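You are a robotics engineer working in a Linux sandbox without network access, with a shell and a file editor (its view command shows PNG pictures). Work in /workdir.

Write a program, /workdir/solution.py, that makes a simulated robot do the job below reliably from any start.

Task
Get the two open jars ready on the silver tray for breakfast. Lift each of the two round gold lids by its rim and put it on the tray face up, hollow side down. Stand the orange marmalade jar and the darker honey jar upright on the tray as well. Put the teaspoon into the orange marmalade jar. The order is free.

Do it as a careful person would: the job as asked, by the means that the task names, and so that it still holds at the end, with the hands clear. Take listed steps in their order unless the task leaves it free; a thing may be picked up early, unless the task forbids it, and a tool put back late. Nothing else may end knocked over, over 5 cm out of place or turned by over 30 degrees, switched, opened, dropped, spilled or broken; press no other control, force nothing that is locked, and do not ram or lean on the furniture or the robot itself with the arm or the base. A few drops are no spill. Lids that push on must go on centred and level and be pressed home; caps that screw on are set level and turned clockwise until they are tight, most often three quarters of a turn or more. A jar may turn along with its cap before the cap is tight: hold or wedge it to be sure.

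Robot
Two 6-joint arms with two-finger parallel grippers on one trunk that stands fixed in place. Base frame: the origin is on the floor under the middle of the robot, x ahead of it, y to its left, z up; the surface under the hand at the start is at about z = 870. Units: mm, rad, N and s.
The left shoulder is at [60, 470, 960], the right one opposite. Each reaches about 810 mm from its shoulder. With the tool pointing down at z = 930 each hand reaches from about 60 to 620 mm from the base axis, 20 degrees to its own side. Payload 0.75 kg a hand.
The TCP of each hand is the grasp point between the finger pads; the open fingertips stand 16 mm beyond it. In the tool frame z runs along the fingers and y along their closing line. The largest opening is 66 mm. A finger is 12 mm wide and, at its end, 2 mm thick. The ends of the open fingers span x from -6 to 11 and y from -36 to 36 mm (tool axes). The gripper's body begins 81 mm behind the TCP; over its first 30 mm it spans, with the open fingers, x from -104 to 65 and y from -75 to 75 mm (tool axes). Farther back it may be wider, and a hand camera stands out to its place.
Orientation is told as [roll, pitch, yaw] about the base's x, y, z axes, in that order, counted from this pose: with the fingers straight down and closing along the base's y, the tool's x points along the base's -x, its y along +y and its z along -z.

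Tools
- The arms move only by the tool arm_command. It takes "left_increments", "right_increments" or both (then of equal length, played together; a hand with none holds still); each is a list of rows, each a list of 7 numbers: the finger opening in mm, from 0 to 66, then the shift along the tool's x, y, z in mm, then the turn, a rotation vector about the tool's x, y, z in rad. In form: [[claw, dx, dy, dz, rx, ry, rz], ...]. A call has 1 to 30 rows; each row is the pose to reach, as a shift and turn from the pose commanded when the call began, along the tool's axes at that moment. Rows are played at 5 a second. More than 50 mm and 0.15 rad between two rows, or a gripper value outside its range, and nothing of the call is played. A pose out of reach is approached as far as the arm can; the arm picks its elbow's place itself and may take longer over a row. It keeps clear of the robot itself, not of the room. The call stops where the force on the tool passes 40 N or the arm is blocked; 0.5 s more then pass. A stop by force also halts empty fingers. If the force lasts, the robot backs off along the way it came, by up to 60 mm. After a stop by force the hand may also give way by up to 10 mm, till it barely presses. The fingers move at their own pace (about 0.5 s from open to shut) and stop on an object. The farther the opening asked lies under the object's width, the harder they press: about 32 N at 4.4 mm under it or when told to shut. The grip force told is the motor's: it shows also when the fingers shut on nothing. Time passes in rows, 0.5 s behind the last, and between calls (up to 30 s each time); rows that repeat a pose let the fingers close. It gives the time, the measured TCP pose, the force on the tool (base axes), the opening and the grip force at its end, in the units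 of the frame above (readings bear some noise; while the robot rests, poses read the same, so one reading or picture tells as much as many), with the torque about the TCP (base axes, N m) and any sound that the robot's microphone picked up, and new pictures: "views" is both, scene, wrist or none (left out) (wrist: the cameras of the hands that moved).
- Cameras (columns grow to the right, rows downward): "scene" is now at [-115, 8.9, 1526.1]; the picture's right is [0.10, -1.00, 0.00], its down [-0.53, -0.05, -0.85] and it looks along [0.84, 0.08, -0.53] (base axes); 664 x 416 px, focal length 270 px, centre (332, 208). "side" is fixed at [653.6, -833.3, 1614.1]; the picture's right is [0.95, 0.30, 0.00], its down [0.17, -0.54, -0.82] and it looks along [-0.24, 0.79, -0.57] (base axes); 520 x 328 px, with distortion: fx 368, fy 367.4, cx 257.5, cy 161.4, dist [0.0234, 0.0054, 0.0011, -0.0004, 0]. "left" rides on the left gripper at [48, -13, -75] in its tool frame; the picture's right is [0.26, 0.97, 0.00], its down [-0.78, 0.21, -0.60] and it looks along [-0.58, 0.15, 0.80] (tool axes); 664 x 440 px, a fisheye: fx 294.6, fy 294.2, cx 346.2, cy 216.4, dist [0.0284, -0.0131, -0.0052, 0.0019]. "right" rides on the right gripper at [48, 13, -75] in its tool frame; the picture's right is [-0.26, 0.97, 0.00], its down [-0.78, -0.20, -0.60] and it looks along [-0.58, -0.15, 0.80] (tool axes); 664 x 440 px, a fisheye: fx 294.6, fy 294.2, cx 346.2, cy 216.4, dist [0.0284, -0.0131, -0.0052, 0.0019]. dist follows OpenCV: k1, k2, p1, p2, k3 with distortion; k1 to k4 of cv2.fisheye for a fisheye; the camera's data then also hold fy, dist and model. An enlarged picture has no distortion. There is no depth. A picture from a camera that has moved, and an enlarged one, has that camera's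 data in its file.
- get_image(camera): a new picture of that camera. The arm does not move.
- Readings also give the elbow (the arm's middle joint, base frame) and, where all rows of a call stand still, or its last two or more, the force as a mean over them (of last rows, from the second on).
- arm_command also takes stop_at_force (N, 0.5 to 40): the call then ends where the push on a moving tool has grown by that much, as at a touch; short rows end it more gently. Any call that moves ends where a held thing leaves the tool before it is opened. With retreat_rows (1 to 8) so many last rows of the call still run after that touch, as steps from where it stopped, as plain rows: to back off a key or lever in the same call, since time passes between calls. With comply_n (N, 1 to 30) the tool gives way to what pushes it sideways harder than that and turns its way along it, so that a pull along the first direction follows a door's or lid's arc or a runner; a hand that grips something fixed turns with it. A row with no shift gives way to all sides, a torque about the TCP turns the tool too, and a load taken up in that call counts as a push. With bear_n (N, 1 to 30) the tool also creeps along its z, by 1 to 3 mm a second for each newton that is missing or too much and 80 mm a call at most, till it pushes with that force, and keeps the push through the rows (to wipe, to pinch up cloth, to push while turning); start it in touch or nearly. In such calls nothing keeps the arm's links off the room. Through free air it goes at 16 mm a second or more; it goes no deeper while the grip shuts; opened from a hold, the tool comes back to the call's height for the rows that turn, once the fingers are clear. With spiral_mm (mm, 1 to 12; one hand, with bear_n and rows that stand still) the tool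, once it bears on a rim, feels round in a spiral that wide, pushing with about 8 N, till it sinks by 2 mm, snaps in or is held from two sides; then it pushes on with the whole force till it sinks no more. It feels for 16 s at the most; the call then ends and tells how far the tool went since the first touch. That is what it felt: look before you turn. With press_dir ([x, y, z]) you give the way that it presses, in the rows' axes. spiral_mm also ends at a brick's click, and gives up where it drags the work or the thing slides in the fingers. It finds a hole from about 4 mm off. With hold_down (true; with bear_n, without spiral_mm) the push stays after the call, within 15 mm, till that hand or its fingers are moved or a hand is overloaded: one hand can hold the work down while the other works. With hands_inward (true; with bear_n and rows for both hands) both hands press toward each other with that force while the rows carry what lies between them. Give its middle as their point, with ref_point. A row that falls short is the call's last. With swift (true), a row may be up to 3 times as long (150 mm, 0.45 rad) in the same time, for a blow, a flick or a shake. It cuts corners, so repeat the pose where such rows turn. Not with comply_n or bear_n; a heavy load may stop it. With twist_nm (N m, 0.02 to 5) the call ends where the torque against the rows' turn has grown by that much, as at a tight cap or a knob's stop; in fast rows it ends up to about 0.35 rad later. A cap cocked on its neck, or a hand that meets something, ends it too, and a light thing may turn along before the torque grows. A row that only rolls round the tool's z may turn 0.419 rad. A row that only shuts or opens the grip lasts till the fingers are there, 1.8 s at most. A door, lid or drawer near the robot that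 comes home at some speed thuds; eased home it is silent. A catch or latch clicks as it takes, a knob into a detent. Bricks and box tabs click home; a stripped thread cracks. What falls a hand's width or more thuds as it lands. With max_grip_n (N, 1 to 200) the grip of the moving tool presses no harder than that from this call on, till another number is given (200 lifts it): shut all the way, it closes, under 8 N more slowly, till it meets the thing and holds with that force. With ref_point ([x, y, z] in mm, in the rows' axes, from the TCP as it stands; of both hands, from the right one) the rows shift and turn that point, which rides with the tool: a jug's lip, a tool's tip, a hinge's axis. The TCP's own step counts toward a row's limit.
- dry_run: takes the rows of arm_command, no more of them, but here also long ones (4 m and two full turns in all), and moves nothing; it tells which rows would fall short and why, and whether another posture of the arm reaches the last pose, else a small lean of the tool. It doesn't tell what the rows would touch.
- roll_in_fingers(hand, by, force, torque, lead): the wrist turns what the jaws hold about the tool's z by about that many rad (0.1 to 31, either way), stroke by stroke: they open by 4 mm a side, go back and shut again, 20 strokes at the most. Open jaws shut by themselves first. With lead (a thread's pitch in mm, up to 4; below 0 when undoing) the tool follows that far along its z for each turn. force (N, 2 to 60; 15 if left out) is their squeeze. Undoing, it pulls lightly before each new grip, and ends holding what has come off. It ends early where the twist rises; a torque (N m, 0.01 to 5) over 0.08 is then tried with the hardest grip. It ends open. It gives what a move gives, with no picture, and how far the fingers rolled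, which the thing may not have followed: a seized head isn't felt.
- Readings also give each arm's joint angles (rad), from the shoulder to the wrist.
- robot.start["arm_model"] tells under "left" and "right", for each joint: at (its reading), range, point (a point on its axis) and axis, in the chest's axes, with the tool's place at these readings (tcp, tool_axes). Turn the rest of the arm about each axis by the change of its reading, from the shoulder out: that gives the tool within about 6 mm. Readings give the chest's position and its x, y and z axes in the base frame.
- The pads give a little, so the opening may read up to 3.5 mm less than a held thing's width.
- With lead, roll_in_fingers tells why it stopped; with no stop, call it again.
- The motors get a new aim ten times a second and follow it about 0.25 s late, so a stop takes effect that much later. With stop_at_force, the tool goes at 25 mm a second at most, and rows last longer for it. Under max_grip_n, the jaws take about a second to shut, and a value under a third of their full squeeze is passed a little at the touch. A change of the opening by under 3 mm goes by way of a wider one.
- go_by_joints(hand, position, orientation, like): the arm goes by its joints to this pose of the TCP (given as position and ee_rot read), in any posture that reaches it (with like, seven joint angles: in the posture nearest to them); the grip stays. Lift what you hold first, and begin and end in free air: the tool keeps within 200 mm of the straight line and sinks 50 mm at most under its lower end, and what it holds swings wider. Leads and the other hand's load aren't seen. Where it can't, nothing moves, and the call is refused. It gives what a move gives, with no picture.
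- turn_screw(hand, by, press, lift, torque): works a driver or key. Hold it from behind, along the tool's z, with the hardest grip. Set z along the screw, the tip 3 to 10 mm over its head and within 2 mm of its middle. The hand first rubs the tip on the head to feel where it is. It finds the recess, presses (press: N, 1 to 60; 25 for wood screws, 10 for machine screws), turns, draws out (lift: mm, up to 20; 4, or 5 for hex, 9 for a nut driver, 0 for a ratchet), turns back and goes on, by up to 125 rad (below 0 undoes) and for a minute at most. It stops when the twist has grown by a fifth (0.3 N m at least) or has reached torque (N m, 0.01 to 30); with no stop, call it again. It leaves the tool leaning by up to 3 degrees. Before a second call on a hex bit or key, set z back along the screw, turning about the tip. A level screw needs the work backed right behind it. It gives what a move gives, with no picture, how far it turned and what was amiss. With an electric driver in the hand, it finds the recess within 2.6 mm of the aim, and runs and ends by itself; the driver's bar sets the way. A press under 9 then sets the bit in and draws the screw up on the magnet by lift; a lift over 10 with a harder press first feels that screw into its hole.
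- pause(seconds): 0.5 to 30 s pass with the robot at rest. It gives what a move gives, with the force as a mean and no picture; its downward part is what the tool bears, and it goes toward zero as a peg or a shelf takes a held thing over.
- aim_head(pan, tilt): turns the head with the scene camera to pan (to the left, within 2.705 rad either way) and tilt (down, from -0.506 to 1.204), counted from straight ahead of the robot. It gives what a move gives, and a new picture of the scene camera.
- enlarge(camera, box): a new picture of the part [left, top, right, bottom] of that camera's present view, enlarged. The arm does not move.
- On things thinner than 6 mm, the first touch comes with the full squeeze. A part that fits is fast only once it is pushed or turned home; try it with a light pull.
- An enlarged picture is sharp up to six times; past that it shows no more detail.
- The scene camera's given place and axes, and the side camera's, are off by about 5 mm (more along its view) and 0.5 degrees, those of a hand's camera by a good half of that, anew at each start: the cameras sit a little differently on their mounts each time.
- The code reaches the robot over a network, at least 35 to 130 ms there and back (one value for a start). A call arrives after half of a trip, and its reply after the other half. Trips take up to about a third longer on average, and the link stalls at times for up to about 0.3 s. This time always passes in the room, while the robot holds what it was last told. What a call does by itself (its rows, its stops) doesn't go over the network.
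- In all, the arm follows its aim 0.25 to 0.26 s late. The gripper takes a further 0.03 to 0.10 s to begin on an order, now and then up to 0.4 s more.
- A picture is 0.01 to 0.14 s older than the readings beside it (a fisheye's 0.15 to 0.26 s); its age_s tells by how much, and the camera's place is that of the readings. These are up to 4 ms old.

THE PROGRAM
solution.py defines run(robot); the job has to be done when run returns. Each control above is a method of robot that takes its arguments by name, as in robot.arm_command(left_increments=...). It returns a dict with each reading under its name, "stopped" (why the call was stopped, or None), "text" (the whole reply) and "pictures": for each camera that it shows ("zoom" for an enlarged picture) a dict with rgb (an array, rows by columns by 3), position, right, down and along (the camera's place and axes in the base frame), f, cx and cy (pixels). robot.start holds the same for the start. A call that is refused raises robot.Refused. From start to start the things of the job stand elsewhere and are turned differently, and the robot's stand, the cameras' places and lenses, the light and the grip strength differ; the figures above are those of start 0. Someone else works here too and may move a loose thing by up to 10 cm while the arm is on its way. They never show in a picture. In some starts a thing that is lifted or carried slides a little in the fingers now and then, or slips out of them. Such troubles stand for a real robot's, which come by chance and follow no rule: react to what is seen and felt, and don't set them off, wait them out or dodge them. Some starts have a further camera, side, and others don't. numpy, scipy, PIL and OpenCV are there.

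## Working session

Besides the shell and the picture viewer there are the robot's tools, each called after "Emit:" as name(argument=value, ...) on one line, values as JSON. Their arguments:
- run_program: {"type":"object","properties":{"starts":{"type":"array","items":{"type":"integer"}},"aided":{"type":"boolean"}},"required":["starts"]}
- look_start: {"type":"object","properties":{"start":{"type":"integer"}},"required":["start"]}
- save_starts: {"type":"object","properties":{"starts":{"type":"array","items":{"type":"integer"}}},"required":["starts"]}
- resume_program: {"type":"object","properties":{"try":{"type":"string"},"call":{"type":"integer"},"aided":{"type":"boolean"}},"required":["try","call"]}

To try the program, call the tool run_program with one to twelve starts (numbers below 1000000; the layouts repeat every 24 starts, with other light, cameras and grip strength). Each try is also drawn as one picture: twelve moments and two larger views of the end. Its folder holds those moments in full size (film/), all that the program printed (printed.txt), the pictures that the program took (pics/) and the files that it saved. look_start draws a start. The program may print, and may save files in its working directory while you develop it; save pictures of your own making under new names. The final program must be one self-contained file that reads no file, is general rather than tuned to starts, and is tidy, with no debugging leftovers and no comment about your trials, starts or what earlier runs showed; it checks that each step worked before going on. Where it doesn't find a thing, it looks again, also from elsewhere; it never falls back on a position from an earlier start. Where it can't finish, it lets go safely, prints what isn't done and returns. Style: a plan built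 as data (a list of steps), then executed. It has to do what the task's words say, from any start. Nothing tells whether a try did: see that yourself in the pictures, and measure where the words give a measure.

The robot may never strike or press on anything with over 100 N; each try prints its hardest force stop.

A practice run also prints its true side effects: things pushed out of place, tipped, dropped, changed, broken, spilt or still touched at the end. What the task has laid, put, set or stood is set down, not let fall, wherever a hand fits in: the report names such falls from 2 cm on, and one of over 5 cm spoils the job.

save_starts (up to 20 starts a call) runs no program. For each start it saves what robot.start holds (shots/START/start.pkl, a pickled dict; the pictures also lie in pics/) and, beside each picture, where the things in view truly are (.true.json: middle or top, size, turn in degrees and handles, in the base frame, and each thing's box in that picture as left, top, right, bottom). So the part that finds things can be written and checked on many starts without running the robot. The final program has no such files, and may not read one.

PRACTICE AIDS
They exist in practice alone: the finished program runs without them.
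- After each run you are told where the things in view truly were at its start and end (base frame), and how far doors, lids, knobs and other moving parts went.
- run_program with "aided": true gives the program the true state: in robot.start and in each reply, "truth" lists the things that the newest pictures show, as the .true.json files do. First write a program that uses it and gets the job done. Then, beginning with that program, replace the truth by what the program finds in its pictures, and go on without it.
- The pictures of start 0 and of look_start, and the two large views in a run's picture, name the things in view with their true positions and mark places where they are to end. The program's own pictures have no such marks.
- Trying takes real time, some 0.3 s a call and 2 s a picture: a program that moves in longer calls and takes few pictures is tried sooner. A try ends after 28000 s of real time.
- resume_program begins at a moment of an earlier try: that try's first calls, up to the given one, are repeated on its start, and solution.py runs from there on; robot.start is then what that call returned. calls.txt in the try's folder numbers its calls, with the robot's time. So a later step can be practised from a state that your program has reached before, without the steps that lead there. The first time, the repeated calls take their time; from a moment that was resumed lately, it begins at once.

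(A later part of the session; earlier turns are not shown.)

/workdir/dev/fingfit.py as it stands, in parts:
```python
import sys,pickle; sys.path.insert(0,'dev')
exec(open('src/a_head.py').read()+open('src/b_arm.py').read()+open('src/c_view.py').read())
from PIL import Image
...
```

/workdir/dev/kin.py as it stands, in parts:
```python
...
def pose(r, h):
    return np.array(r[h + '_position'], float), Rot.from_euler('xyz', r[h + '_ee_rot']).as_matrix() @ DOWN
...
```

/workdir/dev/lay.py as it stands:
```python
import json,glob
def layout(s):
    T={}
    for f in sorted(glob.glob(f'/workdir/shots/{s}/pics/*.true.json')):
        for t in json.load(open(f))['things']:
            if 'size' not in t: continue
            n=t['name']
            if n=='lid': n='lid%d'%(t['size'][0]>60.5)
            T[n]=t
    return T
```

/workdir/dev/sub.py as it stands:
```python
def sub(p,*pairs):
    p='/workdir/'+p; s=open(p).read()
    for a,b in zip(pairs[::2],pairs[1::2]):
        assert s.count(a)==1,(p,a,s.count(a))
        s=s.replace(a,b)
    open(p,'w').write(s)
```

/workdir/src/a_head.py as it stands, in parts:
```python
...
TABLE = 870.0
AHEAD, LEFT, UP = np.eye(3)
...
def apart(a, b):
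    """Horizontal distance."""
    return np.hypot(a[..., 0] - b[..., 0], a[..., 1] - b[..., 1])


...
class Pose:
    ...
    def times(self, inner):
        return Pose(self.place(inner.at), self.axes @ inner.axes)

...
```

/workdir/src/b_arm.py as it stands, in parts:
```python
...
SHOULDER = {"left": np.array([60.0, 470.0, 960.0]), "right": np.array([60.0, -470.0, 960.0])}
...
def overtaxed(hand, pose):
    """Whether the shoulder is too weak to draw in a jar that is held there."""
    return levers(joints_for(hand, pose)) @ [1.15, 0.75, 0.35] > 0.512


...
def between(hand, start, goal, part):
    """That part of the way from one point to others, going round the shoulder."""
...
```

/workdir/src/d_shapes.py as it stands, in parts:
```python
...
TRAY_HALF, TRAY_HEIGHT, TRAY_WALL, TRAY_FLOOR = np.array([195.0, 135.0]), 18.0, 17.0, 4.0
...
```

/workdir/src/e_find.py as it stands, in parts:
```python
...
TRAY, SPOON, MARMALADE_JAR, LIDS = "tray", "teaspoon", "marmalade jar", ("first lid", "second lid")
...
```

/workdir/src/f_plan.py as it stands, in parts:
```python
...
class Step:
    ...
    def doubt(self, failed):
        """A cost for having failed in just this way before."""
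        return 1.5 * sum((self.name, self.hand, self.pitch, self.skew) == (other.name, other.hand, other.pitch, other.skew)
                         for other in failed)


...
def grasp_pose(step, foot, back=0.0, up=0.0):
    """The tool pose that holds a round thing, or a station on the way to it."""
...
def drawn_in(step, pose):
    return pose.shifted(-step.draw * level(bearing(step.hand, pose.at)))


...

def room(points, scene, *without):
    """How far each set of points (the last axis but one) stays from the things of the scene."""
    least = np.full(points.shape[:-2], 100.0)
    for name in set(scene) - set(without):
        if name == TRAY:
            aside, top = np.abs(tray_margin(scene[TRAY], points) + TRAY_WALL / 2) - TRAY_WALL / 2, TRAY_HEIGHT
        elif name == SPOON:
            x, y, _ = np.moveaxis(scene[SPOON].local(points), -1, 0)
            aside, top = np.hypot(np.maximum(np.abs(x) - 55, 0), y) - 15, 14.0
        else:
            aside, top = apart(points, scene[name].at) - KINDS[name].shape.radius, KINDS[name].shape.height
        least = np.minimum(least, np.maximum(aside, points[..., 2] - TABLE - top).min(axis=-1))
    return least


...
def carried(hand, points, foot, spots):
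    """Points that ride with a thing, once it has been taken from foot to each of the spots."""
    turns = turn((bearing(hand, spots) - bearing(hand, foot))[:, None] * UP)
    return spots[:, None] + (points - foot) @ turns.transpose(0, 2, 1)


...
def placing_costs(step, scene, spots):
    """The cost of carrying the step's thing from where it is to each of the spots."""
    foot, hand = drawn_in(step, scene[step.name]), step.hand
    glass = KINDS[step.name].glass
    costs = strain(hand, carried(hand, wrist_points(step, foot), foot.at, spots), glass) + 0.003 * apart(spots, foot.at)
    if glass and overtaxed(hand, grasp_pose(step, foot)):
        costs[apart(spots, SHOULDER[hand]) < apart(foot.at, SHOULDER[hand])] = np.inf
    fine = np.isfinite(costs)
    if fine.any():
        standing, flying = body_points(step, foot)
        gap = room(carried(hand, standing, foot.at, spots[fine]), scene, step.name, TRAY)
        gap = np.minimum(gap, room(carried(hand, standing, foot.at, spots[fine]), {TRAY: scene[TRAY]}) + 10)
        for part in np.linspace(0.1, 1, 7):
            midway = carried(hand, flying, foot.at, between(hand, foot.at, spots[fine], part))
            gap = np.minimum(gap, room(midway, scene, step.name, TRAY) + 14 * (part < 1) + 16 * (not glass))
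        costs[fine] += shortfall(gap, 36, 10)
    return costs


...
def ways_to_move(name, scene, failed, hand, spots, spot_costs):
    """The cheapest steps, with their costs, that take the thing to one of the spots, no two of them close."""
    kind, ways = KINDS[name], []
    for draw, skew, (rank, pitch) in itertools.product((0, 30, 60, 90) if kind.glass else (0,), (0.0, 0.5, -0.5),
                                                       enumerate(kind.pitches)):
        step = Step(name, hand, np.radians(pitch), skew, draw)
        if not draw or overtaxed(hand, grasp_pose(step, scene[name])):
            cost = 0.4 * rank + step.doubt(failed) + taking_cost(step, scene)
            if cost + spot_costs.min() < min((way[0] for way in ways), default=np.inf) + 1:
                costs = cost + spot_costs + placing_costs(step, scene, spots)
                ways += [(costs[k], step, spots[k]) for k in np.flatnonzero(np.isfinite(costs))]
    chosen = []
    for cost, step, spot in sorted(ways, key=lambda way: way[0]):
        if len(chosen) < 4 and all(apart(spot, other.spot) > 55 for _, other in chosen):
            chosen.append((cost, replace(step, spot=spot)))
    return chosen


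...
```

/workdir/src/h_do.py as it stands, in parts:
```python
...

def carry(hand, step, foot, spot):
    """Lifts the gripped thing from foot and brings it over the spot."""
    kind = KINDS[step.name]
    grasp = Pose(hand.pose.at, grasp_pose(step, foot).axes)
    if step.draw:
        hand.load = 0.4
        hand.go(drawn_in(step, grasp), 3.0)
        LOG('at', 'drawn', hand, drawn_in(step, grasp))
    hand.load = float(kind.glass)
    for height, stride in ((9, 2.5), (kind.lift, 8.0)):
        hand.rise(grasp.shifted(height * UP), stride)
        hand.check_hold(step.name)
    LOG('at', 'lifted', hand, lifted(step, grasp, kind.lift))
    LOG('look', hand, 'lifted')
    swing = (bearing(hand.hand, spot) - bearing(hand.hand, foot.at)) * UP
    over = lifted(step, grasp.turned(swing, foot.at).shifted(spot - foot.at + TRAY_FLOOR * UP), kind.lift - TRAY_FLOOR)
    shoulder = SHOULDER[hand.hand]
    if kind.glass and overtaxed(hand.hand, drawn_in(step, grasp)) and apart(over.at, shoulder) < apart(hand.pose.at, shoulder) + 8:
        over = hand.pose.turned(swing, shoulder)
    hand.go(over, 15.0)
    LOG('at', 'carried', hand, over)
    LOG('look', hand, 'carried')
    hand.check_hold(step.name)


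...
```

```bash
cd /workdir && cat src/c_view.py src/d_shapes.py
```

```text
# ---------------------------------------------------------------- pictures

class View:
    """A picture together with the camera that took it."""

    def __init__(self, picture, pose=None):
        self.rgb = picture["rgb"].astype(np.float32)
        self.size = np.array(self.rgb.shape[1::-1])
        self.focal = np.array([picture["f"], picture.get("fy", picture["f"])])
        self.middle = np.array([picture["cx"], picture["cy"]])
        self.model, self.dist = picture.get("model"), picture.get("dist")
        axes = np.stack([picture["right"], picture["down"], picture["along"]], axis=1)
        self.pose = pose or Pose(np.array(picture["position"], float), Rotation.from_matrix(axes).as_matrix())
        self.usable = np.ones(self.rgb.shape[:2], np.float32)
        if self.model == "fisheye":
            self.usable = cv2.erode((self.rgb.max(axis=2) > 8).astype(np.float32), np.ones((5, 5)))

    def pixels(self, points):
        seen = self.pose.local(points)
        off = np.maximum(np.hypot(seen[..., 0], seen[..., 1]), 1e-9)
        angle = np.minimum(np.arctan2(off, seen[..., 2]), 1.45)
        if self.model == "fisheye":
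            radius = angle * np.polyval([*self.dist[::-1], 1.0], angle ** 2)
        else:
            radius = np.tan(angle)
            if self.model == "radial":
                radius = radius * np.polyval([*self.dist[1::-1], 1.0], np.minimum(radius, 1.5) ** 2)
        return self.middle + self.focal * seen[..., :2] * (radius / off)[..., None]

    def scale(self, point):
        """Pixels per mm at that point."""
        return self.focal[0] / np.linalg.norm(point - self.pose.at)

    def shows(self, point, margin=0):
        pixel = self.pixels(point)
        return bool(np.all(pixel >= margin) and np.all(pixel < self.size - margin))


def sample(image, pixels):
    """Values at pixels (rows x columns x 2); zero outside the picture."""
    return cv2.remap(image, pixels.astype(np.float32), None, cv2.INTER_LINEAR)


def blurred(image, sigma):
    return cv2.GaussianBlur(image, (0, 0), sigma)


def slopes(image):
    return cv2.Sobel(image, cv2.CV_32F, 1, 0, scale=0.125), cv2.Sobel(image, cv2.CV_32F, 0, 1, scale=0.125)


def disc(radius):
    return cv2.getStructuringElement(cv2.MORPH_ELLIPSE, (2 * int(radius) + 1,) * 2)


def ramp(values, low, high):
    return np.clip((values - low) / (high - low), 0, 1).astype(np.float32)


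def in_picture(view, points, outward):
    """Pixels of outline points and the outline's normals there."""
    pixels = view.pixels(points)
    return pixels, unit(view.pixels(points + 0.2 * outward) - pixels)


def seek(view, mask, outline, pose, shifts, blur):
    """Of the shifted poses, the one whose outline lies best on the mask's edge, with its score."""
    points, outward = outline(pose, view.pose.at)
    normals = in_picture(view, points, outward)[1]
    slope_x, slope_y = (s * view.usable for s in slopes(blurred(mask, blur)))
    pixels = view.pixels(points + shifts[:, None])
    fall = -(sample(slope_x, pixels) * normals[:, 0] + sample(slope_y, pixels) * normals[:, 1])
    scores = fall.mean(axis=1) * blur * 2.5
    return pose.shifted(shifts[scores.argmax()]), scores.max()


def match(view, mask, pattern, poses, shifts):
    """Of the poses, each with all the shifts, the one whose pattern agrees best with the mask, with its score."""
    points, weights = pattern
    scores = np.array([sample(mask, view.pixels(pose.place(points) + shifts[:, None])) @ weights for pose in poses])
    which, shift = np.unravel_index(scores.argmax(), scores.shape)
    return poses[which].shifted(shifts[shift]), scores.max()


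@dataclass
class Fit:
    pose: Pose
    support: float      # the part of the visible outline that lies on an edge
    visible: float      # the part of the outline that the picture shows


def fit(view, mask, outline, start, expected, pivot, spread, reach=6.0, swell=0.0):
    """Moves a rigid outline from start onto the mask's edge.

    spread holds the standard deviations of its shift and its turn about pivot from the expected
    pose; reach and swell (by how much the mask is wider than the thing) are in pixels.
    """
    pose, spread = start, np.maximum(np.asarray(spread, float), 1e-5)
    for width in (reach / 2, reach / 3, reach / 5, 0.9, 0.7):
        width = max(width, 0.7)
        points, outward = outline(pose, view.pose.at)
        pixels, normals = in_picture(view, points, outward)
        motions = [np.broadcast_to(axis, points.shape) for axis in np.eye(3)]
        motions += [np.cross(axis, points - pivot) for axis in np.eye(3)]
        jacobian = np.stack([((view.pixels(points + 1e-3 * m) - pixels) * normals).sum(1) * 1e3 for m in motions], 1)
        offsets = np.arange(-np.ceil(3.5 * width), np.ceil(3.5 * width) + 0.1, 0.5)
        probes = pixels[:, None] + (offsets + swell)[:, None] * normals[:, None]
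        usable = sample(view.usable, probes).min(axis=1) > 0.99
        fall = np.maximum(-np.gradient(sample(mask, probes), axis=1), 0) * usable[:, None]
        rotation = turn_of(pose.axes @ expected.axes.T)
        so_far = np.r_[pose.at - expected.turned(rotation, pivot).at, rotation]
        step, weight = np.zeros(6), np.zeros(len(points))
        for _ in range(6):
            near = fall * np.exp(-0.5 * ((offsets - (jacobian @ step)[:, None]) / width) ** 2)
            total = near.sum(axis=1) + 1e-6
            wanted, weight = near @ offsets / total, total / (total + 0.3)
            weighted = jacobian.T * weight * (30 / len(points) / width ** 2)
            step = np.linalg.solve(weighted @ jacobian + np.diag(spread ** -2), weighted @ wanted - so_far / spread ** 2)
        pose = pose.turned(step[3:], pivot).shifted(step[:3])
    return Fit(pose, float((weight > 0.35).sum() / max(usable.sum(), 1)), float(usable.mean()))


def grid(*spans):
    """All shifts on a grid; each span is (direction, half length, step)."""
    lines = [np.outer(np.arange(-np.floor(half / step), np.floor(half / step) + 1) * step, way) for way, half, step in spans]
    return np.array([sum(parts) for parts in itertools.product(*lines)])


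def curve_outline(points, tangents, eye):
    """Outline of a curve that runs anticlockwise round a thing as seen from eye."""
    return points, unit(np.cross(tangents, eye - points))


# ---------------------------------------------------------------- the shapes of things

def along(line, spacing):
    """Evenly spaced points on a polyline."""
    lengths = np.r_[0, np.cumsum(np.linalg.norm(np.diff(line, axis=0), axis=1))]
    places = np.arange(spacing / 2, lengths[-1], spacing)
    return np.stack([np.interp(places, lengths, column) for column in line.T], axis=1)


class Round:
    """A solid of revolution, given by (radius, height) from its foot to its top."""

    def __init__(self, profile):
        self.profile = np.array([(0, profile[0][1]), *profile, (0, profile[-1][1])], float)
        self.radius, self.height = self.profile.max(axis=0)
        self.rings = np.vstack([along(self.profile[1:-1], 2.0), profile])
        core = grid((AHEAD, 0.6 * self.radius, 0.3 * self.radius), (LEFT, 0.6 * self.radius, 0.6 * self.radius))
        self.core = np.vstack([core + UP * part * self.height for part in (0.2, 0.45, 0.7)])

    def outline(self, pose, eye):
        seen_from = pose.local(eye)
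        low, high = self.profile[:-1], self.profile[1:]
        outward, upward = (high - low)[:, 1], (low - high)[:, 0]
        facing = outward * low[:, 0] + upward * (low[:, 1] - seen_from[2])
        grazing = np.arccos(np.clip(facing / np.maximum(outward * np.hypot(*seen_from[:2]), 1e-6), -1, 1))
        path = np.vstack([np.linspace((*corner, a), (*corner, b), 16)
                          for corner, a, b in zip(high, grazing, grazing[1:])])
        radius, height, angle = path.T
        half = np.stack([radius * np.cos(angle), radius * np.sin(angle), height], axis=1)
        line = along(np.vstack([half, half[::-1] * [1, -1, 1]]), 2.0) @ about_z(heading(seen_from)).T
        rays = line - seen_from
        crossing = (self.rings[:, 1] - seen_from[2]) / np.where(np.abs(rays[:, 2:]) < 1e-3, 1e-3, rays[:, 2:])
        off_axis = np.linalg.norm(seen_from[:2] + crossing[..., None] * rays[:, None, :2], axis=2)
        free = (off_axis > self.rings[:, 0] - 0.3).all(axis=1)
        tangents = np.roll(line, -1, axis=0) - np.roll(line, 1, axis=0)
        return curve_outline(pose.place(line[free]), tangents[free] @ pose.axes.T, eye)


def spoon_pattern():
    """Points on the teaspoon (weights above 0) and round it (below 0); x runs toward the bowl."""
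    way, half, height = np.array([(-70, 3, 2), (-66, 4.7, 2), (-35, 4, 2), (-15, 3.3, 5), (5, 2.7, 9), (18, 2.6, 11),
                                  (28, 9.5, 10), (43, 14.5, 9), (58, 12.3, 10), (70, 2, 11)]).T
    x = np.arange(-68.0, 69.0, 4.0)
    half, z = np.interp(x, way, half), np.interp(x, way, height)
    on = np.vstack([np.stack([x, part * half, z], axis=1) for part in (-0.7, 0, 0.7)])
    beside = np.vstack([np.stack([x, side * (half + 6), z], axis=1) for side in (-1, 1)])
    beyond = np.array([(side * end, y, 6.5 + 4.5 * side) for side in (-1, 1) for end in (74, 77, 80) for y in (-3, 3)])
    off = np.vstack([beside, beyond])
    return np.vstack([on, off]), np.r_[np.full(len(on), 1 / len(on)), np.full(len(off), -1 / len(off))]


def tray_pattern():
    """Points on the tray's rim (weights above 0) and to both sides of it (below 0)."""
    corners = np.array([(1, 1), (-1, 1), (-1, -1), (1, -1), (1, 1)])
    rims = [along(np.c_[corners * (TRAY_HALF - inset), np.full(5, 3)], 20.0) for inset in (0, 12, 38, -24)]
    weights = [np.full(len(rim), sign * 0.5 / len(rim)) for rim, sign in zip(rims, (1, 1, -1, -1))]
    return np.vstack(rims), np.concatenate(weights)


TRAY_HALF, TRAY_HEIGHT, TRAY_WALL, TRAY_FLOOR = np.array([195.0, 135.0]), 18.0, 17.0, 4.0
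TRAY_PATTERN, SPOON_PATTERN = tray_pattern(), spoon_pattern()
HANDLE, NECK, BOWL, TIP = np.array([(-43.0, 0, 0), (20, 0, 9), (43, 0, 9), (70, 0, 11)])
CUP_SHAPE = Round([(27, 0), (39, 138)])
LID_SHAPE = Round([(28.9, 0), (28.9, 12), (28.3, 13.4), (27, 14)])
MARMALADE_SHAPE = Round([(31, 0), (34.5, 2), (36, 6), (36, 69), (34.5, 75), (28, 85), (29, 87), (27.4, 89.5),
                         (27.4, 95), (28, 97), (28, 100), (27, 103)])
HONEY_SHAPE = Round([(30, 0), (33.5, 2), (35, 6), (35, 62), (33.5, 68), (27, 78), (28.2, 80), (26.2, 82.5),
                     (26.2, 88), (26.8, 90), (26.8, 93), (26, 96)])


def finger_outline(opening):
    """The edges of the two fingertips as the hand's camera sees them."""
    edge = np.array([(11.3, 7.6, 0), (8.3, 0, 16), (-2.0, 0, 16), (-10.5, 2.1, -10)]) + (0, opening / 2, 0)
    parts = np.linspace(0.15, 0.85, 10)[:, None]
    points = np.vstack([a + parts * (b - a) for a, b in zip(edge, edge[1:])])
    tangents = np.repeat(np.diff(edge, axis=0), len(parts), axis=0)
    points, tangents = np.vstack([points, points * [1, -1, 1]]), np.vstack([tangents, tangents * [-1, 1, -1]])
    return lambda pose, eye: curve_outline(pose.place(points), tangents @ pose.axes.T, eye)


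# ---------------------------------------------------------------- telling things from the counter

def balanced(view, centre):
    """The picture with its colours divided by that of the counter around centre."""
    ring = grid(((1, 0, 0), 160, 10), ((0, 1, 0), 160, 10)) + (centre[0], centre[1], TABLE)
    colours = sample(view.rgb, view.pixels(ring)[None])[0]
    light = colours.mean(axis=1)
    plain = (light > 0.6 * np.percentile(light, 95)) & (np.ptp(colours, axis=1) < 0.4 * light)
    return view.rgb / (np.median(colours[plain], axis=0) if plain.any() else np.full(3, 140, np.float32))


def warmth(colours):
    """Near 0 for the counter and for steel, over 0.3 for gold, orange and red."""
    return (colours[..., 0] - colours[..., 2]) / (colours[..., 0] + colours[..., 2] + 0.12)


def edginess(colours):
    """Relative change of colour from pixel to pixel."""
    smooth = blurred(colours, 0.6)
    slope_x, slope_y = slopes(smooth)
    return np.sqrt((slope_x ** 2 + slope_y ** 2).mean(axis=2)) / (0.5 + 0.5 * smooth.mean(axis=2))


def yellowness(colours):
    """Of a warm colour: 0 for red, 1 for yellow."""
    return (colours[..., 1] - colours[..., 2]) / np.maximum(colours[..., 0] - colours[..., 2], 0.02)


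def gold(colours):
    return ramp(warmth(colours), 0.08, 0.32) * ramp(yellowness(colours), 0.45, 0.58)


def orange(colours):
    tint = ramp(-np.abs(yellowness(colours) - 0.35), -0.2, -0.13)
    return ramp(warmth(colours), 0.2, 0.35) * tint * ramp(colours[..., 0], 0.55, 0.75)


def amber(colours):
    return ramp(warmth(colours), 0.12, 0.25) * ramp(yellowness(colours), 0.55, 0.4) * ramp(colours[..., 0], 0.8, 0.6)


def scarlet(colours):
    return ramp(warmth(colours), 0.35, 0.55) * ramp(yellowness(colours), 0.22, 0.14)


def solid_mask(colours, gap):
    """Whatever is coloured or has sharp edges, with gaps of that many pixels closed."""
    mask = np.maximum(ramp(warmth(colours), 0.1, 0.35), ramp(edginess(colours), 0.02, 0.07))
    return cv2.morphologyEx(mask, cv2.MORPH_CLOSE, disc(gap))


def steel_mask(colours):
    """Cutlery mirrors the room in sharp, colourless streaks."""
    streaks = np.maximum(ramp(edginess(colours), 0.03, 0.16), ramp(colours.mean(axis=2), 1.2, 1.5))
    return cv2.morphologyEx(streaks, cv2.MORPH_CLOSE, disc(2)) * ramp(-warmth(colours), -0.3, -0.15)


def changed(before, after):
    """What the later view shows that the earlier one does not, give or take a few pixels."""
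    old, new = blurred(before.rgb, 1.0), blurred(after.rgb, 1.0)
    old *= np.median((new + 1) / (old + 1), axis=(0, 1))
    excess = np.maximum(cv2.erode(old, disc(3)) - new, new - cv2.dilate(old, disc(3))).max(axis=2)
    return cv2.morphologyEx(ramp(excess / (old.mean(axis=2) + 30), 0.04, 0.15), cv2.MORPH_CLOSE, disc(4))


def finger_mask(view):
    grey = view.rgb.mean(axis=2)
    return ramp(-grey / np.percentile(grey[60:200, 220:460], 75), -0.95, -0.2)
```

```bash
cd /workdir && cat src/e_find.py; cat dev/log.py; cat dev/ev6.py; cat dev/sum.py
```

```text
# ---------------------------------------------------------------- finding things

@dataclass(frozen=True, eq=False)
class Kind:
    """A kind of round thing: how it looks and how it is taken."""
    shape: Round
    colour: callable
    cover: float                # the least part of it that shows this colour
    glass: bool = False
    hold: tuple = (0.0, 0.0)    # the height at which it is gripped, and how far that lies beyond the TCP
    pitches: tuple = ()         # leans of the tool, in degrees, the best first
    approach: tuple = ()        # stations on the way in, as (back, up) from the grasp
    lift: float = 0.0           # how high it is carried


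LID_WAYS = (9.5, 11.0), (25, 35, 12, 45), ((120, 180), (34, 72), (14, 32), (7, 17)), 36.0
JAR_WAYS = (45, 55, 65, 35, 75), ((150, 120), (100, 60), (55, 30), (33, 18)), 40.0
LID = Kind(LID_SHAPE, gold, 0.65, False, *LID_WAYS)
MARMALADE = Kind(MARMALADE_SHAPE, orange, 0.33, True, (101.0, 6.0), *JAR_WAYS)
HONEY = Kind(HONEY_SHAPE, amber, 0.28, True, (94.0, 6.0), *JAR_WAYS)
CUP = Kind(CUP_SHAPE, scarlet, 0.7)

TRAY, SPOON, MARMALADE_JAR, LIDS = "tray", "teaspoon", "marmalade jar", ("first lid", "second lid")
KINDS = {"cup": CUP, MARMALADE_JAR: MARMALADE, "honey jar": HONEY, **dict.fromkeys(LIDS, LID)}
TO_MOVE = tuple(name for name, kind in KINDS.items() if kind.pitches)
WORK_MIDDLE, WORK_HALF = np.array([600.0, 0.0, TABLE]), np.array([360.0, 780.0])


def silhouette(view, points, margin):
    """The part of the picture that these points span, widened by margin mm."""
    hull = cv2.convexHull(np.clip(view.pixels(points), -5000, 5000).round().astype(np.int32))
    region = cv2.fillConvexPoly(np.zeros(view.rgb.shape[:2], np.float32), hull, 1)
    return cv2.dilate(region, disc(margin * view.scale(points.mean(axis=0))))


def outline_mask(view, colours, kind, at):
    if kind.glass:
        return solid_mask(colours, np.clip(4 * view.scale(at), 2, 4))
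    return cv2.morphologyEx(kind.colour(colours), cv2.MORPH_CLOSE, disc(np.clip(2 * view.scale(at), 1, 3)))


def find_round(view, colours, kind):
    """Where a thing of that kind stands, or None. What is hidden counts for less than its colour would."""
    core = kind.shape.core
    tint = blurred(kind.colour(colours) * view.usable + 0.7 * kind.cover * (1 - view.usable), 0.8)
    places = grid((AHEAD, WORK_HALF[0], 8), (LEFT, WORK_HALF[1], 8))
    pose, cover = match(view, tint, (core, np.full(len(core), 1 / len(core))), [upright(WORK_MIDDLE)], places)
    DEBUG.append(round(float(cover),2))
    if cover < kind.cover:
        return None
    mask, toward = outline_mask(view, colours, kind, pose.at), level(heading(pose.at - view.pose.at))
    shifts = grid((toward, 12 + 0.45 * kind.shape.height, 3), (np.cross(UP, toward), 24, 3))
    pose = seek(view, mask, kind.shape.outline, pose, shifts, 1.5)[0]
    found = fit(view, mask, kind.shape.outline, pose, pose, pose.at, [8, 8, 0, 0, 0, 0], 4, 1.0 * kind.glass)
    DEBUG.append('/%.2f/%.1f'%(found.support,found.visible))
    return found.pose if kind is CUP or (found.visible > 0.5 and found.support > 0.5) else None


def sweep(view, mask, pattern, cell, yaws):
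    """Poses on the counter at which a flat pattern agrees with the mask, to within a cell, the best first."""
    points, weights = pattern
    x, y = (np.arange(-half, half + 1, cell) for half in WORK_HALF + 100)
    places = WORK_MIDDLE + np.stack([*np.meshgrid(x, y, indexing="ij"), np.zeros((len(x), len(y)))], axis=2)
    layout = sample(mask, view.pixels(places + points[:, 2].mean() * UP))
    half = int(np.linalg.norm(points, axis=1).max() / cell) + 2
    best, best_yaw = np.full(layout.shape, -1.0), np.zeros(layout.shape)
    for yaw in yaws:
        kernel = np.zeros((2 * half + 1,) * 2, np.float32)
        np.add.at(kernel, tuple((half + (points @ about_z(yaw).T)[:, :2] / cell).round().astype(int).T), weights)
        scores = cv2.filter2D(layout, -1, kernel, borderType=cv2.BORDER_CONSTANT)
        best_yaw[scores > best] = yaw
        best = np.maximum(best, scores)
    while True:
        peak = np.unravel_index(best.argmax(), best.shape)
        yield upright(places[peak], best_yaw[peak])
        best[apart(places, places[peak]) < 80] = -1


def spun(pose, half, step):
    """The pose turned about its own upright by all angles on a grid."""
    return [pose.times(upright((0, 0, 0), angle)) for angle in np.arange(-half, half + step / 2, step)]


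def find_tray(view, colours):
    edges = blurred(ramp(edginess(colours), 0.02, 0.08) * view.usable, max(3 * view.scale(WORK_MIDDLE), 0.7))
    rough = next(sweep(view, edges, TRAY_PATTERN, 6, np.radians(np.arange(0, 180, 3))))
    pose, score = match(view, edges, TRAY_PATTERN, spun(rough, 0.04, 0.008), grid((AHEAD, 8, 2), (LEFT, 8, 2)))
    DEBUG.append(round(float(score),2))
    return pose if score > 0.38 else None


def is_spoon(view, colours, steel, pose):
    """Unlike an edge, the teaspoon has a wide bowl and an end, and the same light surface all round it."""
    def values(image, points):
        return sample(image, view.pixels(pose.place(points))[None])[0]

    bowl = values(steel, BOWL + grid((AHEAD, 10, 5), (LEFT, 10, 5))).mean()
    goes_on = min(values(steel, (end, 0, 5) + grid((LEFT, 12, 2))).max() for end in (-88, 88))
    around = values(colours, SPOON_PATTERN[0][SPOON_PATTERN[1] < 0] * (1.08, 1.25, 1)).mean(axis=1)
    plain = (np.abs(around / max(np.median(around), 0.6) - 1) < 0.2).mean()
    DEBUG.append('%.2f/%.2f/%.2f'%(bowl,goes_on,plain))
    return bowl > 0.8 and goes_on < 0.72 and plain > 0.68


def find_lying_spoon(view, colours):
    """The teaspoon, if it lies where the counter is seen steeply enough."""
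    steel = blurred(steel_mask(colours), 0.7)
    circle = view.pose.at + (view.pose.at[2] - TABLE) * (1.5 * level(np.arange(0, 6.3, 0.1)) - UP)
    steep = silhouette(view, np.clip(circle, WORK_MIDDLE - [*WORK_HALF, 0], WORK_MIDDLE + [*WORK_HALF, 0]), 0)
    mask = steel * view.usable * steep
    for rough in itertools.islice(sweep(view, mask, SPOON_PATTERN, 2.5, np.radians(np.arange(0, 360, 5))), 8):
        poses = spun(rough, 0.09, 0.03) + spun(rough.times(upright((0, 0, 0), np.pi)), 0.09, 0.03)
        pose, score = match(view, steel * view.usable, SPOON_PATTERN, poses, grid((AHEAD, 10, 2), (LEFT, 10, 2)))
        if score > 0.52 and is_spoon(view, colours, steel, pose):
            return pose
    return None


def handle_shows(view, colours, jar):
    """Whether a thin stick, unlike what lies to both sides of it, stands out of the jar."""
    toward = level(heading(jar.at - view.pose.at))
    across, heights = np.cross(UP, toward), np.arange(-14.0, 15.0, 2.0)[:, None]
    middles = jar.at + 118 * UP + grid((across, 33, 1.5), (toward, 30, 10))
    sticks = np.vstack([middles[:, None] + heights * (UP + lean * across) for lean in np.arange(-0.5, 0.6, 0.1)])
    left, middle, right = (sample(blurred(colours, 0.7), view.pixels(sticks + side * across)) for side in (8, 0, -8))
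    contrast = np.maximum(middle - np.maximum(left, right), np.minimum(left, right) - middle)
    score = np.percentile(contrast.max(axis=2), 25, axis=1).max()
    DEBUG.append('H%.2f'%score)
    return score > 0.22


def search(view, dipped):
    """The poses of the things that this view shows. A spoon that was dipped and shows in the jar gets the jar's pose."""
    colours, view, scene = balanced(view, WORK_MIDDLE), copy.copy(view), {}
    for name, kind in KINDS.items():
        scene[name] = find_round(view, colours, kind)
        if scene[name]:
            view.usable = view.usable * (1 - silhouette(view, kind.shape.outline(scene[name], view.pose.at)[0], 8))
    scene[TRAY] = find_tray(view, colours)
    if scene[TRAY]:
        corners = np.array([(1, 1, 0), (-1, 1, 0), (-1, -1, 0), (1, -1, 0)])
        outer, inner = (scene[TRAY].place(corners * [*(TRAY_HALF - inset), 0] + 8 * UP) for inset in (-10, 26))
        view.usable = view.usable * (1 - silhouette(view, outer, 0) + silhouette(view, inner, 0))
    scene[SPOON] = find_lying_spoon(view, colours)
    if dipped and not scene[SPOON] and scene[MARMALADE_JAR] and handle_shows(view, colours, scene[MARMALADE_JAR]):
        scene[SPOON] = scene[MARMALADE_JAR]
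    return {name: pose for name, pose in scene.items() if pose}


def named_like(seen, scene):
    """What was seen, with the two lids named as in the scene."""
    other = dict(zip(LIDS, LIDS[::-1]))
    swapped = {other.get(name, name): pose for name, pose in seen.items()}
    return max((seen, swapped), key=lambda one: sum(max(150 - apart(one[name].at, scene[name].at), 0)
                                                    for name in LIDS if name in one and name in scene))


def completed(scene, seen):
    """The scene plus what only another view has shown, set right by the nearest thing that both have."""
    seen = named_like(seen, scene)
    shared = [name for name in seen if name in scene and apart(seen[name].at, scene[name].at) < 80]
    added = {}
    for name in set(seen) - set(scene):
        mark = min(shared, key=lambda other: apart(seen[other].at, seen[name].at), default=None)
        added[name] = seen[name].shifted(scene[mark].at - seen[mark].at) if mark else seen[name]
    return scene | added


# ---------------------------------------------------------------- development logging
import pickle, time, traceback
from PIL import Image
np.set_printoptions(precision=1, suppress=True, linewidth=200)
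_log = open('log.txt', 'w')
DEBUG, _STATE, _DATA = [], dict(truth=None, calls=0, t=0, pics=0), []
def say(*a): print('%3d %5.0f' % (_STATE['calls'], _STATE['t']), *a, file=_log, flush=True)
def _draw(v, items, name):
    im = np.clip(v.rgb * 1.2, 0, 255).astype(np.uint8)
    for pts, col in items:
        for u in v.pixels(pts):
            if np.all(np.abs(u) < 5000): cv2.circle(im, (int(u[0] * 16), int(u[1] * 16)), 10, col, -1, cv2.LINE_AA, 4)
    cv2.putText(im, '%d %s' % (_STATE['calls'], name), (8, 22), 0, .7, (255, 255, 0), 2)
    Image.fromarray(im).save('v%03d.jpg' % _STATE['calls'], quality=88)
def _truth(name, near):
    key = {'first lid': 'lid', 'second lid': 'lid', 'marmalade jar': 'orange marmalade jar', 'tray': 'baking tray'}.get(name, name)
    c = [t for t in _STATE['truth'] or [] if t['name'] == key]
    return min(c, key=lambda t: apart(np.array(t['centre']), near)) if c else None
def _tell(name, near):
    t = _truth(name, near)
    return 'true %s foot %s tilt %s yaw %s' % (t['centre'][:2], t['foot_top_z'], t['tilt'], t['yaw']) if t else ''
def LOG(what, *a):
    if what == 'sight':
        name, view, found, cover, hand, expected = a
        say(' sight', name, 'sup %.2f vis %.2f cov %.2f' % (found.support, found.visible, cover), 'at', found.pose.at, 'moved', found.pose.at - expected.at,
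            'tilt', np.degrees(found.pose.axes[:2, 2] @ about_z(bearing(hand.hand, found.pose.at))[:2, :2]), 'mount %.2f' % hand.mount_support, _tell(name, found.pose.at))
        if KINDS[name].glass: pickle.dump(dict(name=name, rgb=cv2.imencode('.png', view.rgb.astype(np.uint8))[1], cam=(view.focal, view.middle, view.dist), view=(view.pose.at, view.pose.axes), tool=(hand.pose.at, hand.pose.axes), expected=(expected.at, expected.axes), found=(found.pose.at, found.pose.axes), support=found.support), open('s%03d.pkl' % _STATE['calls'], 'wb'))
        _draw(view, [(KINDS[name].shape.outline(found.pose, view.pose.at)[0], (0, 255, 0))], name)
    elif what == 'spoon':
        view, pose, score, hand, expected = a
        say(' spoon', '%.2f' % score, pose.at, 'moved', pose.at - expected.at, 'yaw %.1f' % np.degrees(heading(pose.axes[:, 0])), _tell(SPOON, pose.at))
        _draw(view, [(pose.place(SPOON_PATTERN[0][SPOON_PATTERN[1] < 0]), (0, 255, 0))], 'spoon')
    elif what == 'pair':
        empty, view, hand, held, score = a
        pickle.dump(dict(a=empty.rgb.astype(np.uint8), b=view.rgb.astype(np.uint8), cam=(view.focal, view.middle, view.dist), pa=(empty.pose.at, empty.pose.axes), pb=(view.pose.at, view.pose.axes), tool=(hand.pose.at, hand.pose.axes), hand=hand.hand, truth=dict(_STATE.get('all', {}))), open('p%03d.pkl' % _STATE['calls'], 'wb'))
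        _draw(view, [(hand.pose.times(held).place(SPOON_PATTERN[0][SPOON_PATTERN[1] < 0]), (0, 255, 0))], 'pair'); say('  pair %.2f tilt %.0f' % (score, np.degrees(np.arcsin(-hand.pose.times(held).axes[2, 0]))), held.place(HANDLE), _tell(SPOON, hand.pose.at))
    elif what == 'at':
        tag, hand, goal = a
        if 'gripped' in tag: _STATE['gripped'] = True
        say(' ', tag, 'err', (hand.pose.at - goal.at) @ about_z(bearing(hand.hand, goal.at)), 'deg', np.degrees(turn_of(hand.pose.axes @ goal.axes.T) @ about_z(bearing(hand.hand, goal.at))),
            'w %.1f' % hand.width, 'F', np.array(_STATE['reply'][hand.hand + '_contact_force']) @ about_z(bearing(hand.hand, goal.at)), 'q', hand.joints.round(2).tolist())
    elif what == 'look':
        hand, tag = a
        if LOOKS or tag == 'spoon left': _draw(hand.look(), [], tag)
        name = _STATE['step'].name
        say('  look', tag, _tell(name, hand.pose.at))
    elif what == 'scene':
        sc = a[0]; out = []
        for n, p in sc.items():
            t = _truth(n, p.at); out.append('%s %s%s' % (n[:3], p.at[:2].round(), '%s' % (p.at - t['centre'])[:2].round() if t else ''))
        say('scene', *out, *DEBUG); DEBUG.clear()
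    elif what == 'step':
        s = _STATE['step'] = a[0]; _STATE['gripped'] = False
        say('STEP', s.name, s.hand, round(np.degrees(s.pitch)), s.skew, s.draw, s.spot)
    else:
        say(what, *a)
def _note_truth(truth):
    _STATE['truth'] = truth; T = _STATE.setdefault('all', {})
    for t in truth:
        if 'size' not in t: continue
        n = t['name']
        if n == 'lid': n = 'lid%d' % (t['size'][0] > 60.5)
        mine = _STATE.get('step') and {'first lid': 'lid', 'second lid': 'lid', MARMALADE_JAR: 'orange marmalade jar'}.get(_STATE['step'].name, _STATE['step'].name) == t['name'] and _STATE.get('gripped')
        if n in T and not mine and (np.linalg.norm(np.subtract(T[n]['centre'], t['centre'])) > 4 or abs(T[n]['tilt'] - t['tilt']) > 4):
            say('MOVED', n, T[n]['centre'], '->', t['centre'], 'yaw', T[n]['yaw'], '->', t['yaw'], 'tilt', t['tilt'])
        T[n] = t
class _Spy:
    def __init__(self, robot): self._robot, self.start, self.Refused = robot, robot.start, robot.Refused
    def __getattr__(self, name):
        def call(**k):
            r = getattr(self._robot, name)(**k)
            _STATE['reply'] = r; _STATE['calls'] += 1; _STATE['t'] = r.get('t', _STATE['t'])
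            if r.get('truth'): _note_truth(r['truth'])
            if r.get('stopped'): say('STOPPED', r['stopped'])
            for line in r['text'].split('\n'):
                if 'sound' in line or 'heard' in line: say('SOUND', line)
            return r
        return call
_play = Arm.play
_joints = open('joints.txt', 'w')
def _logged_play(self, aims, **options):
    try: _play(self, aims, **options)
    finally:
        f = lambda v: ' '.join('%5d' % round(x * 1000) for x in v)
        print(_STATE['calls'], self.hand[0], 'n%2d' % len(aims), 'q', f(self.joints), '| lag', f(self.joints - joints_for(self.hand, aims[-1])), '| z %.1f' % self.pose.at[2], 'F', np.array(_STATE['reply'][self.hand + '_contact_force']) @ about_z(self.joints[0]), file=_joints, flush=True)
Arm.play = _logged_play
_head_view = head_view
def head_view(robot, pan):
    view = _head_view(robot, pan)
    Image.fromarray(view.rgb.astype(np.uint8)).save('h%03d.png' % _STATE['calls'])
    pickle.dump(dict(at=view.pose.at, axes=view.pose.axes, f=view.focal, c=view.middle, truth=dict(_STATE.get('all', {}))), open('h%03d.pkl' % _STATE['calls'], 'wb'))
    return view
_run = run
LOOKS = False
def run(robot):
    if robot.start.get('truth'): _note_truth(robot.start['truth'])
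    try: _run(_Spy(robot))
    except Exception: say(traceback.format_exc()); print(traceback.format_exc()[-300:])
exec(open('dev/common.py').read()); exec(open('dev/lay.py').read())
def scene_of(s):
    T={**layout(s+24),**layout(s)} if s<16 else layout(s)
    P=lambda t:upright([*t['centre'][:2],TABLE],np.radians(t['yaw']))
    sc={TRAY:P(T['baking tray']),SPOON:P(T['teaspoon']),MARMALADE_JAR:P(T['orange marmalade jar']),'honey jar':P(T['honey jar']),'first lid':P(T['lid1']),'second lid':P(T['lid0'])}
    sc['cup']=upright([850,sc[TRAY].at[1]+55,TABLE]); return sc
def picture(sc,plan,s):
    im=np.full((300,480,3),255,np.uint8); y0=sc[TRAY].at[1]; px=lambda p:(int(240-(p[1]-y0)/3),int(310-p[0]/3))
    cv2.polylines(im,[np.array([px(sc[TRAY].place([a*195,b*135,0])) for a,b in((1,1),(1,-1),(-1,-1),(-1,1))])],True,(0,0,0))
    col={MARMALADE_JAR:(255,128,0),'honey jar':(120,0,0),'cup':(255,0,0)}
    for n in KINDS:
        if n in sc: cv2.circle(im,px(sc[n].at),int(KINDS[n].shape.radius/3),col.get(n,(190,170,0)),1)
    cv2.line(im,px(sc[SPOON].place([-70,0,0])),px(sc[SPOON].place([70,0,0])),(0,0,0)); cv2.circle(im,px(sc[SPOON].place([45,0,0])),5,(0,0,0))
    for k,st in enumerate(plan):
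        if st.spot is not None: cv2.circle(im,px(st.spot),int(KINDS[st.name].shape.radius/3),col.get(st.name,(190,170,0)),-1)
    for k,st in enumerate(plan):
        p=st.spot if st.spot is not None else sc[SPOON].at
        cv2.putText(im,'%d%s%d%s%s'%(k,st.hand[0].upper(),round(np.degrees(st.pitch)),'*' if st.skew else '','d' if st.draw else ''),(px(p)[0]-18,px(p)[1]-12),0,.4,(0,0,255),1)
    im=im[20:240,80:400].copy(); cv2.putText(im,str(s),(5,20),0,.6,(0,0,0),2); return im
def costs_of(sc,plan):
    now=dict(sc); cs=[]
    for st in plan:
        if st.spot is None: cs.append('dip %.1f'%best_dip(now)[0]); continue
        cs.append('%s %.1f+%.1f m%d'%(st.name[:3],taking_cost(st,now),placing_costs(st,now,st.spot[None])[0],tray_margin(now[TRAY],st.spot)-KINDS[st.name].shape.radius)); now[st.name]=upright(st.spot)
    return ' | '.join(cs)
if __name__=='__main__':
  ims=[]
  for s in [int(a) for a in sys.argv[1:]] or range(24):
    sc=scene_of(s); t0=time.time(); plan=make_plan(sc,(*TO_MOVE,SPOON),[])
    print(s,'%.1fs'%(time.time()-t0),len(plan),costs_of(sc,plan)); ims.append(picture(sc,plan,s))
  sheet(ims,4)
import sys,glob,re
for r in sorted(glob.glob('/workdir/runs/'+sys.argv[1]+'*'),key=lambda r:int(r.split('start')[1])):
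    L=open(r+'/log.txt').read().split('\n')
    steps=[l.split('STEP ')[1].split() for l in L if 'STEP' in l]
    print(r.split('/')[-1],'t',L[-2].split()[1] if L[-2].strip() else '?',' '.join(s[0][:3]+(s[2][0] if s[0]!='teaspoon' else s[1][0]).upper() for s in steps))
    for l in L:
        if re.search('TROUBLE|STOPPED|SOUND|Error|MOVED|NOTE',l): print('    ',l[:int(sys.argv[2]) if len(sys.argv)>2 else 150])
```

```bash
cd /workdir && cat dev/sub.py && python - <<'E'
exec(open('dev/sub.py').read())
sub('src/f_plan.py',
'''        """A cost for having failed in just this way before."""
        return 1.5 * sum((self.name, self.hand, self.pitch, self.skew) == (other.name, other.hand, other.pitch, other.skew)
                         for other in failed)
''','''        """A cost for having failed in a like way before."""
        alike = [step for step in failed if (step.name, step.hand, step.draw) == (self.name, self.hand, self.draw)]
        return 0.8 * len(alike) ** 2 + 1.5 * sum((step.pitch, step.skew) == (self.pitch, self.skew) for step in alike)
''',
'''def room(points, scene, *without):
    """How far each set of points (the last axis but one) stays from the things of the scene."""
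''','''def room(points, scene, *without, upward=1.0):
    """How far each set of points (the last axis but one) stays from the things; height counts upward times."""
''',
'''np.maximum(aside, points[..., 2] - TABLE - top).min(axis=-1))''','''np.maximum(aside, upward * (points[..., 2] - TABLE - top)).min(axis=-1))''',
'''        for part in np.linspace(0.1, 1, 7):
            midway = carried(hand, flying, foot.at, between(hand, foot.at, spots[fine], part))
            gap = np.minimum(gap, room(midway, scene, step.name, TRAY) + 14 * (part < 1) + 16 * (not glass))
''','''        for part in np.linspace(0.1, 1, 11):
            midway = carried(hand, flying - TRAY_FLOOR * UP, foot.at, between(hand, foot.at, spots[fine], part))
            gap = np.minimum(gap, room(midway, scene, step.name, TRAY, upward=2.0) + 4 * (part < 0.3))
''',
'''        if not draw or overtaxed(hand, grasp_pose(step, scene[name])):
''','''        if not draw or overtaxed(hand, grasp_pose(step, scene[name])) or any(other.name == name for other in failed):
''')
sub('src/b_arm.py','> 0.512','> 0.492')
sub('src/g_hand.py' if 'def carry' in open('src/g_hand.py').read() else 'src/h_do.py',
'''    shoulder = SHOULDER[hand.hand]
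    if kind.glass and overtaxed(hand.hand, drawn_in(step, grasp)) and apart(over.at, shoulder) < apart(hand.pose.at, shoulder) + 8:
''','''    shoulder = SHOULDER[hand.hand]
    outward = apart(over.at, shoulder) - apart(hand.pose.at, shoulder)
    if kind.glass and overtaxed(hand.hand, drawn_in(step, grasp)) and -20 < outward < 8:
''')
E
sh dev/build.sh; (time python dev/ev6.py > dev/ev6.out 2>&1) 2>dev/ev6.time &
cd /workdir; for s in 12 22; do for r in runs/*_start$s; do echo $r; grep -E "TROUBLE|STOPPED" $r/log.txt | cut -c1-150; done; done; cat dev/exp_slip.py; grep -n -A14 "STEP teaspoon" runs/033_start16/log.txt | cut -c1-220
```

```text
def sub(p,*pairs):
    p='/workdir/'+p; s=open(p).read()
    for a,b in zip(pairs[::2],pairs[1::2]):
        assert s.count(a)==1,(p,a,s.count(a))
        s=s.replace(a,b)
    open(p,'w').write(s)
runs/007_start12
runs/024_start12
251   497 TROUBLE the right hand does not see the marmalade jar where it was
320   631 TROUBLE the right hand does not see the marmalade jar where it was
345   684 TROUBLE the right hand does not see the marmalade jar where it was
370   737 TROUBLE the right hand does not see the marmalade jar where it was
395   789 TROUBLE the right hand does not see the marmalade jar where it was
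420   842 TROUBLE the right hand does not see the marmalade jar where it was
445   894 TROUBLE the right hand does not see the marmalade jar where it was
470   947 TROUBLE the right hand does not see the marmalade jar where it was
495  1000 TROUBLE the right hand does not see the marmalade jar where it was
530  1068 TROUBLE the marmalade jar is not in the right hand
555  1120 TROUBLE the right hand does not see the marmalade jar where it was
580  1174 TROUBLE the right hand does not see the marmalade jar where it was
runs/033_start12
112   224 STOPPED stopped in row 7 (right hand): the held thing left the tool; the commanded pose is now the measured one
116   232 TROUBLE the right arm was stopped: stopped in row 7 (right hand): the held thing left the tool; the commanded pose is now the measured one
runs/033_start22
 56   107 STOPPED stopped in row 7 (left hand): the held thing left the tool; the commanded pose is now the measured one
 60   114 TROUBLE the left arm was stopped: stopped in row 7 (left hand): the held thing left the tool; the commanded pose is now the measured one
111   216 STOPPED stopped in row 17 (left hand): the held thing left the tool; the commanded pose is now the measured one
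115   223 TROUBLE the left arm was stopped: stopped in row 17 (left hand): the held thing left the tool; the commanded pose is now the measured one
def run(robot):
    _note_truth(robot.start['truth'])
    robot=_Spy(robot)
    hand=Arm(robot,'left'); hand.opening=0.0
    hand.aim=skeleton('left', hand.joints - lag(hand.joints, 0, 0))[2]
    def shot(tag):
        r=robot.get_image(camera='left'); Image.fromarray(r['pictures']['left']['rgb']).save(tag+'_w.png')
        t=_truth(MARMALADE_JAR,hand.pose.at)
        print(tag,_STATE['t'],'w',hand.width,hand.pose.at,t['centre'],t['foot_top_z'],t['tilt'])
    shot('a')
    hand.note(robot.pause(seconds=1.0)); shot('b')
    for k in range(5):
        hand.load=1.0
        hand.rise(hand.pose.shifted(10*UP),10.0); shot('c%d'%k)
146:326   656 STEP teaspoon left 0 0.0 0.0 None
147-329   672  sight marmalade jar sup 0.82 vis 1.00 cov 0.81 at [639.  208.1 873.2] moved [ -2.7 -13.6   3.2] tilt [-2.2  2.9] mount 1.00 true [639.0, 213.0] foot [874.0, 977.0] tilt 0 yaw -14.0
148-331   674  sight marmalade jar sup 0.72 vis 1.00 cov 0.79 at [640.8 208.5 873.8] moved [1.7 0.3 0.6] tilt [-3.   2.4] mount 1.00 true [639.0, 213.0] foot [874.0, 977.0] tilt 0 yaw -14.0
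149-336   684  spoon 0.76 [396. 339. 862.] moved [ 1.  2. -8.] yaw -110.3 true [397.0, 328.0] foot [870.0, 884.0] tilt 0 yaw -106.0
150-338   687  spoon 0.73 [394. 330. 860.] moved [-2. -9. -2.] yaw -109.5 true [397.0, 328.0] foot [870.0, 884.0] tilt 0 yaw -106.0
151-342   693   touch [ 0.7 -3.3 -3.9 -3.9]
152-344   695   spoon gripped err [ 1.6  0.  10.3] deg [ 0.2 -0.8  0.1] w 7.9 F [ 2.6  0.7 -0.6] q [-0.29, 0.16, 1.97, -0.01, 0.99, 1.62]
153-345   697   look spoon lifted true [396.0, 329.0] foot [898.0, 913.0] tilt 1 yaw -106.0
154-348   706   pair 1.25 tilt 76 [ 0.  -0.  16.3] true [666.0, 233.0] foot [1014.0, 1156.0] tilt 80 yaw -143.0
155-349   708   dip err [ 1.4  1.2 -0.9] deg [ 0.2  0.2 -0. ] w 7.9 F [23.5  0.   0.5] q [-0.38, 0.35, 1.48, 0.0, -0.01, 2.97]
156-349   708   look dip true [659.0, 240.0] foot [990.0, 1132.0] tilt 80 yaw -143.0
157-350   710   dip err [-0.3 -3.6  3.1] deg [-0.  -0.3 -0.3] w 7.9 F [ 3.1 -0.   6.5] q [-0.39, 0.36, 1.58, -0.0, -0.13, 2.97]
158-350   710   look dip true [650.0, 234.0] foot [960.0, 1102.0] tilt 81 yaw -140.0
159-351   713 MOVED orange marmalade jar [639.0, 213.0, 925.0] -> [642.0, 218.0, 926.0] yaw -14.0 -> -14.0 tilt 0
160-351   713   dip err [ 0.6 -2.7  1.6] deg [-0.1 -0.  -0.4] w 7.9 F [0.3 0.8 6.9] q [-0.4, 0.46, 1.67, 0.0, -0.31, 2.97]
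```

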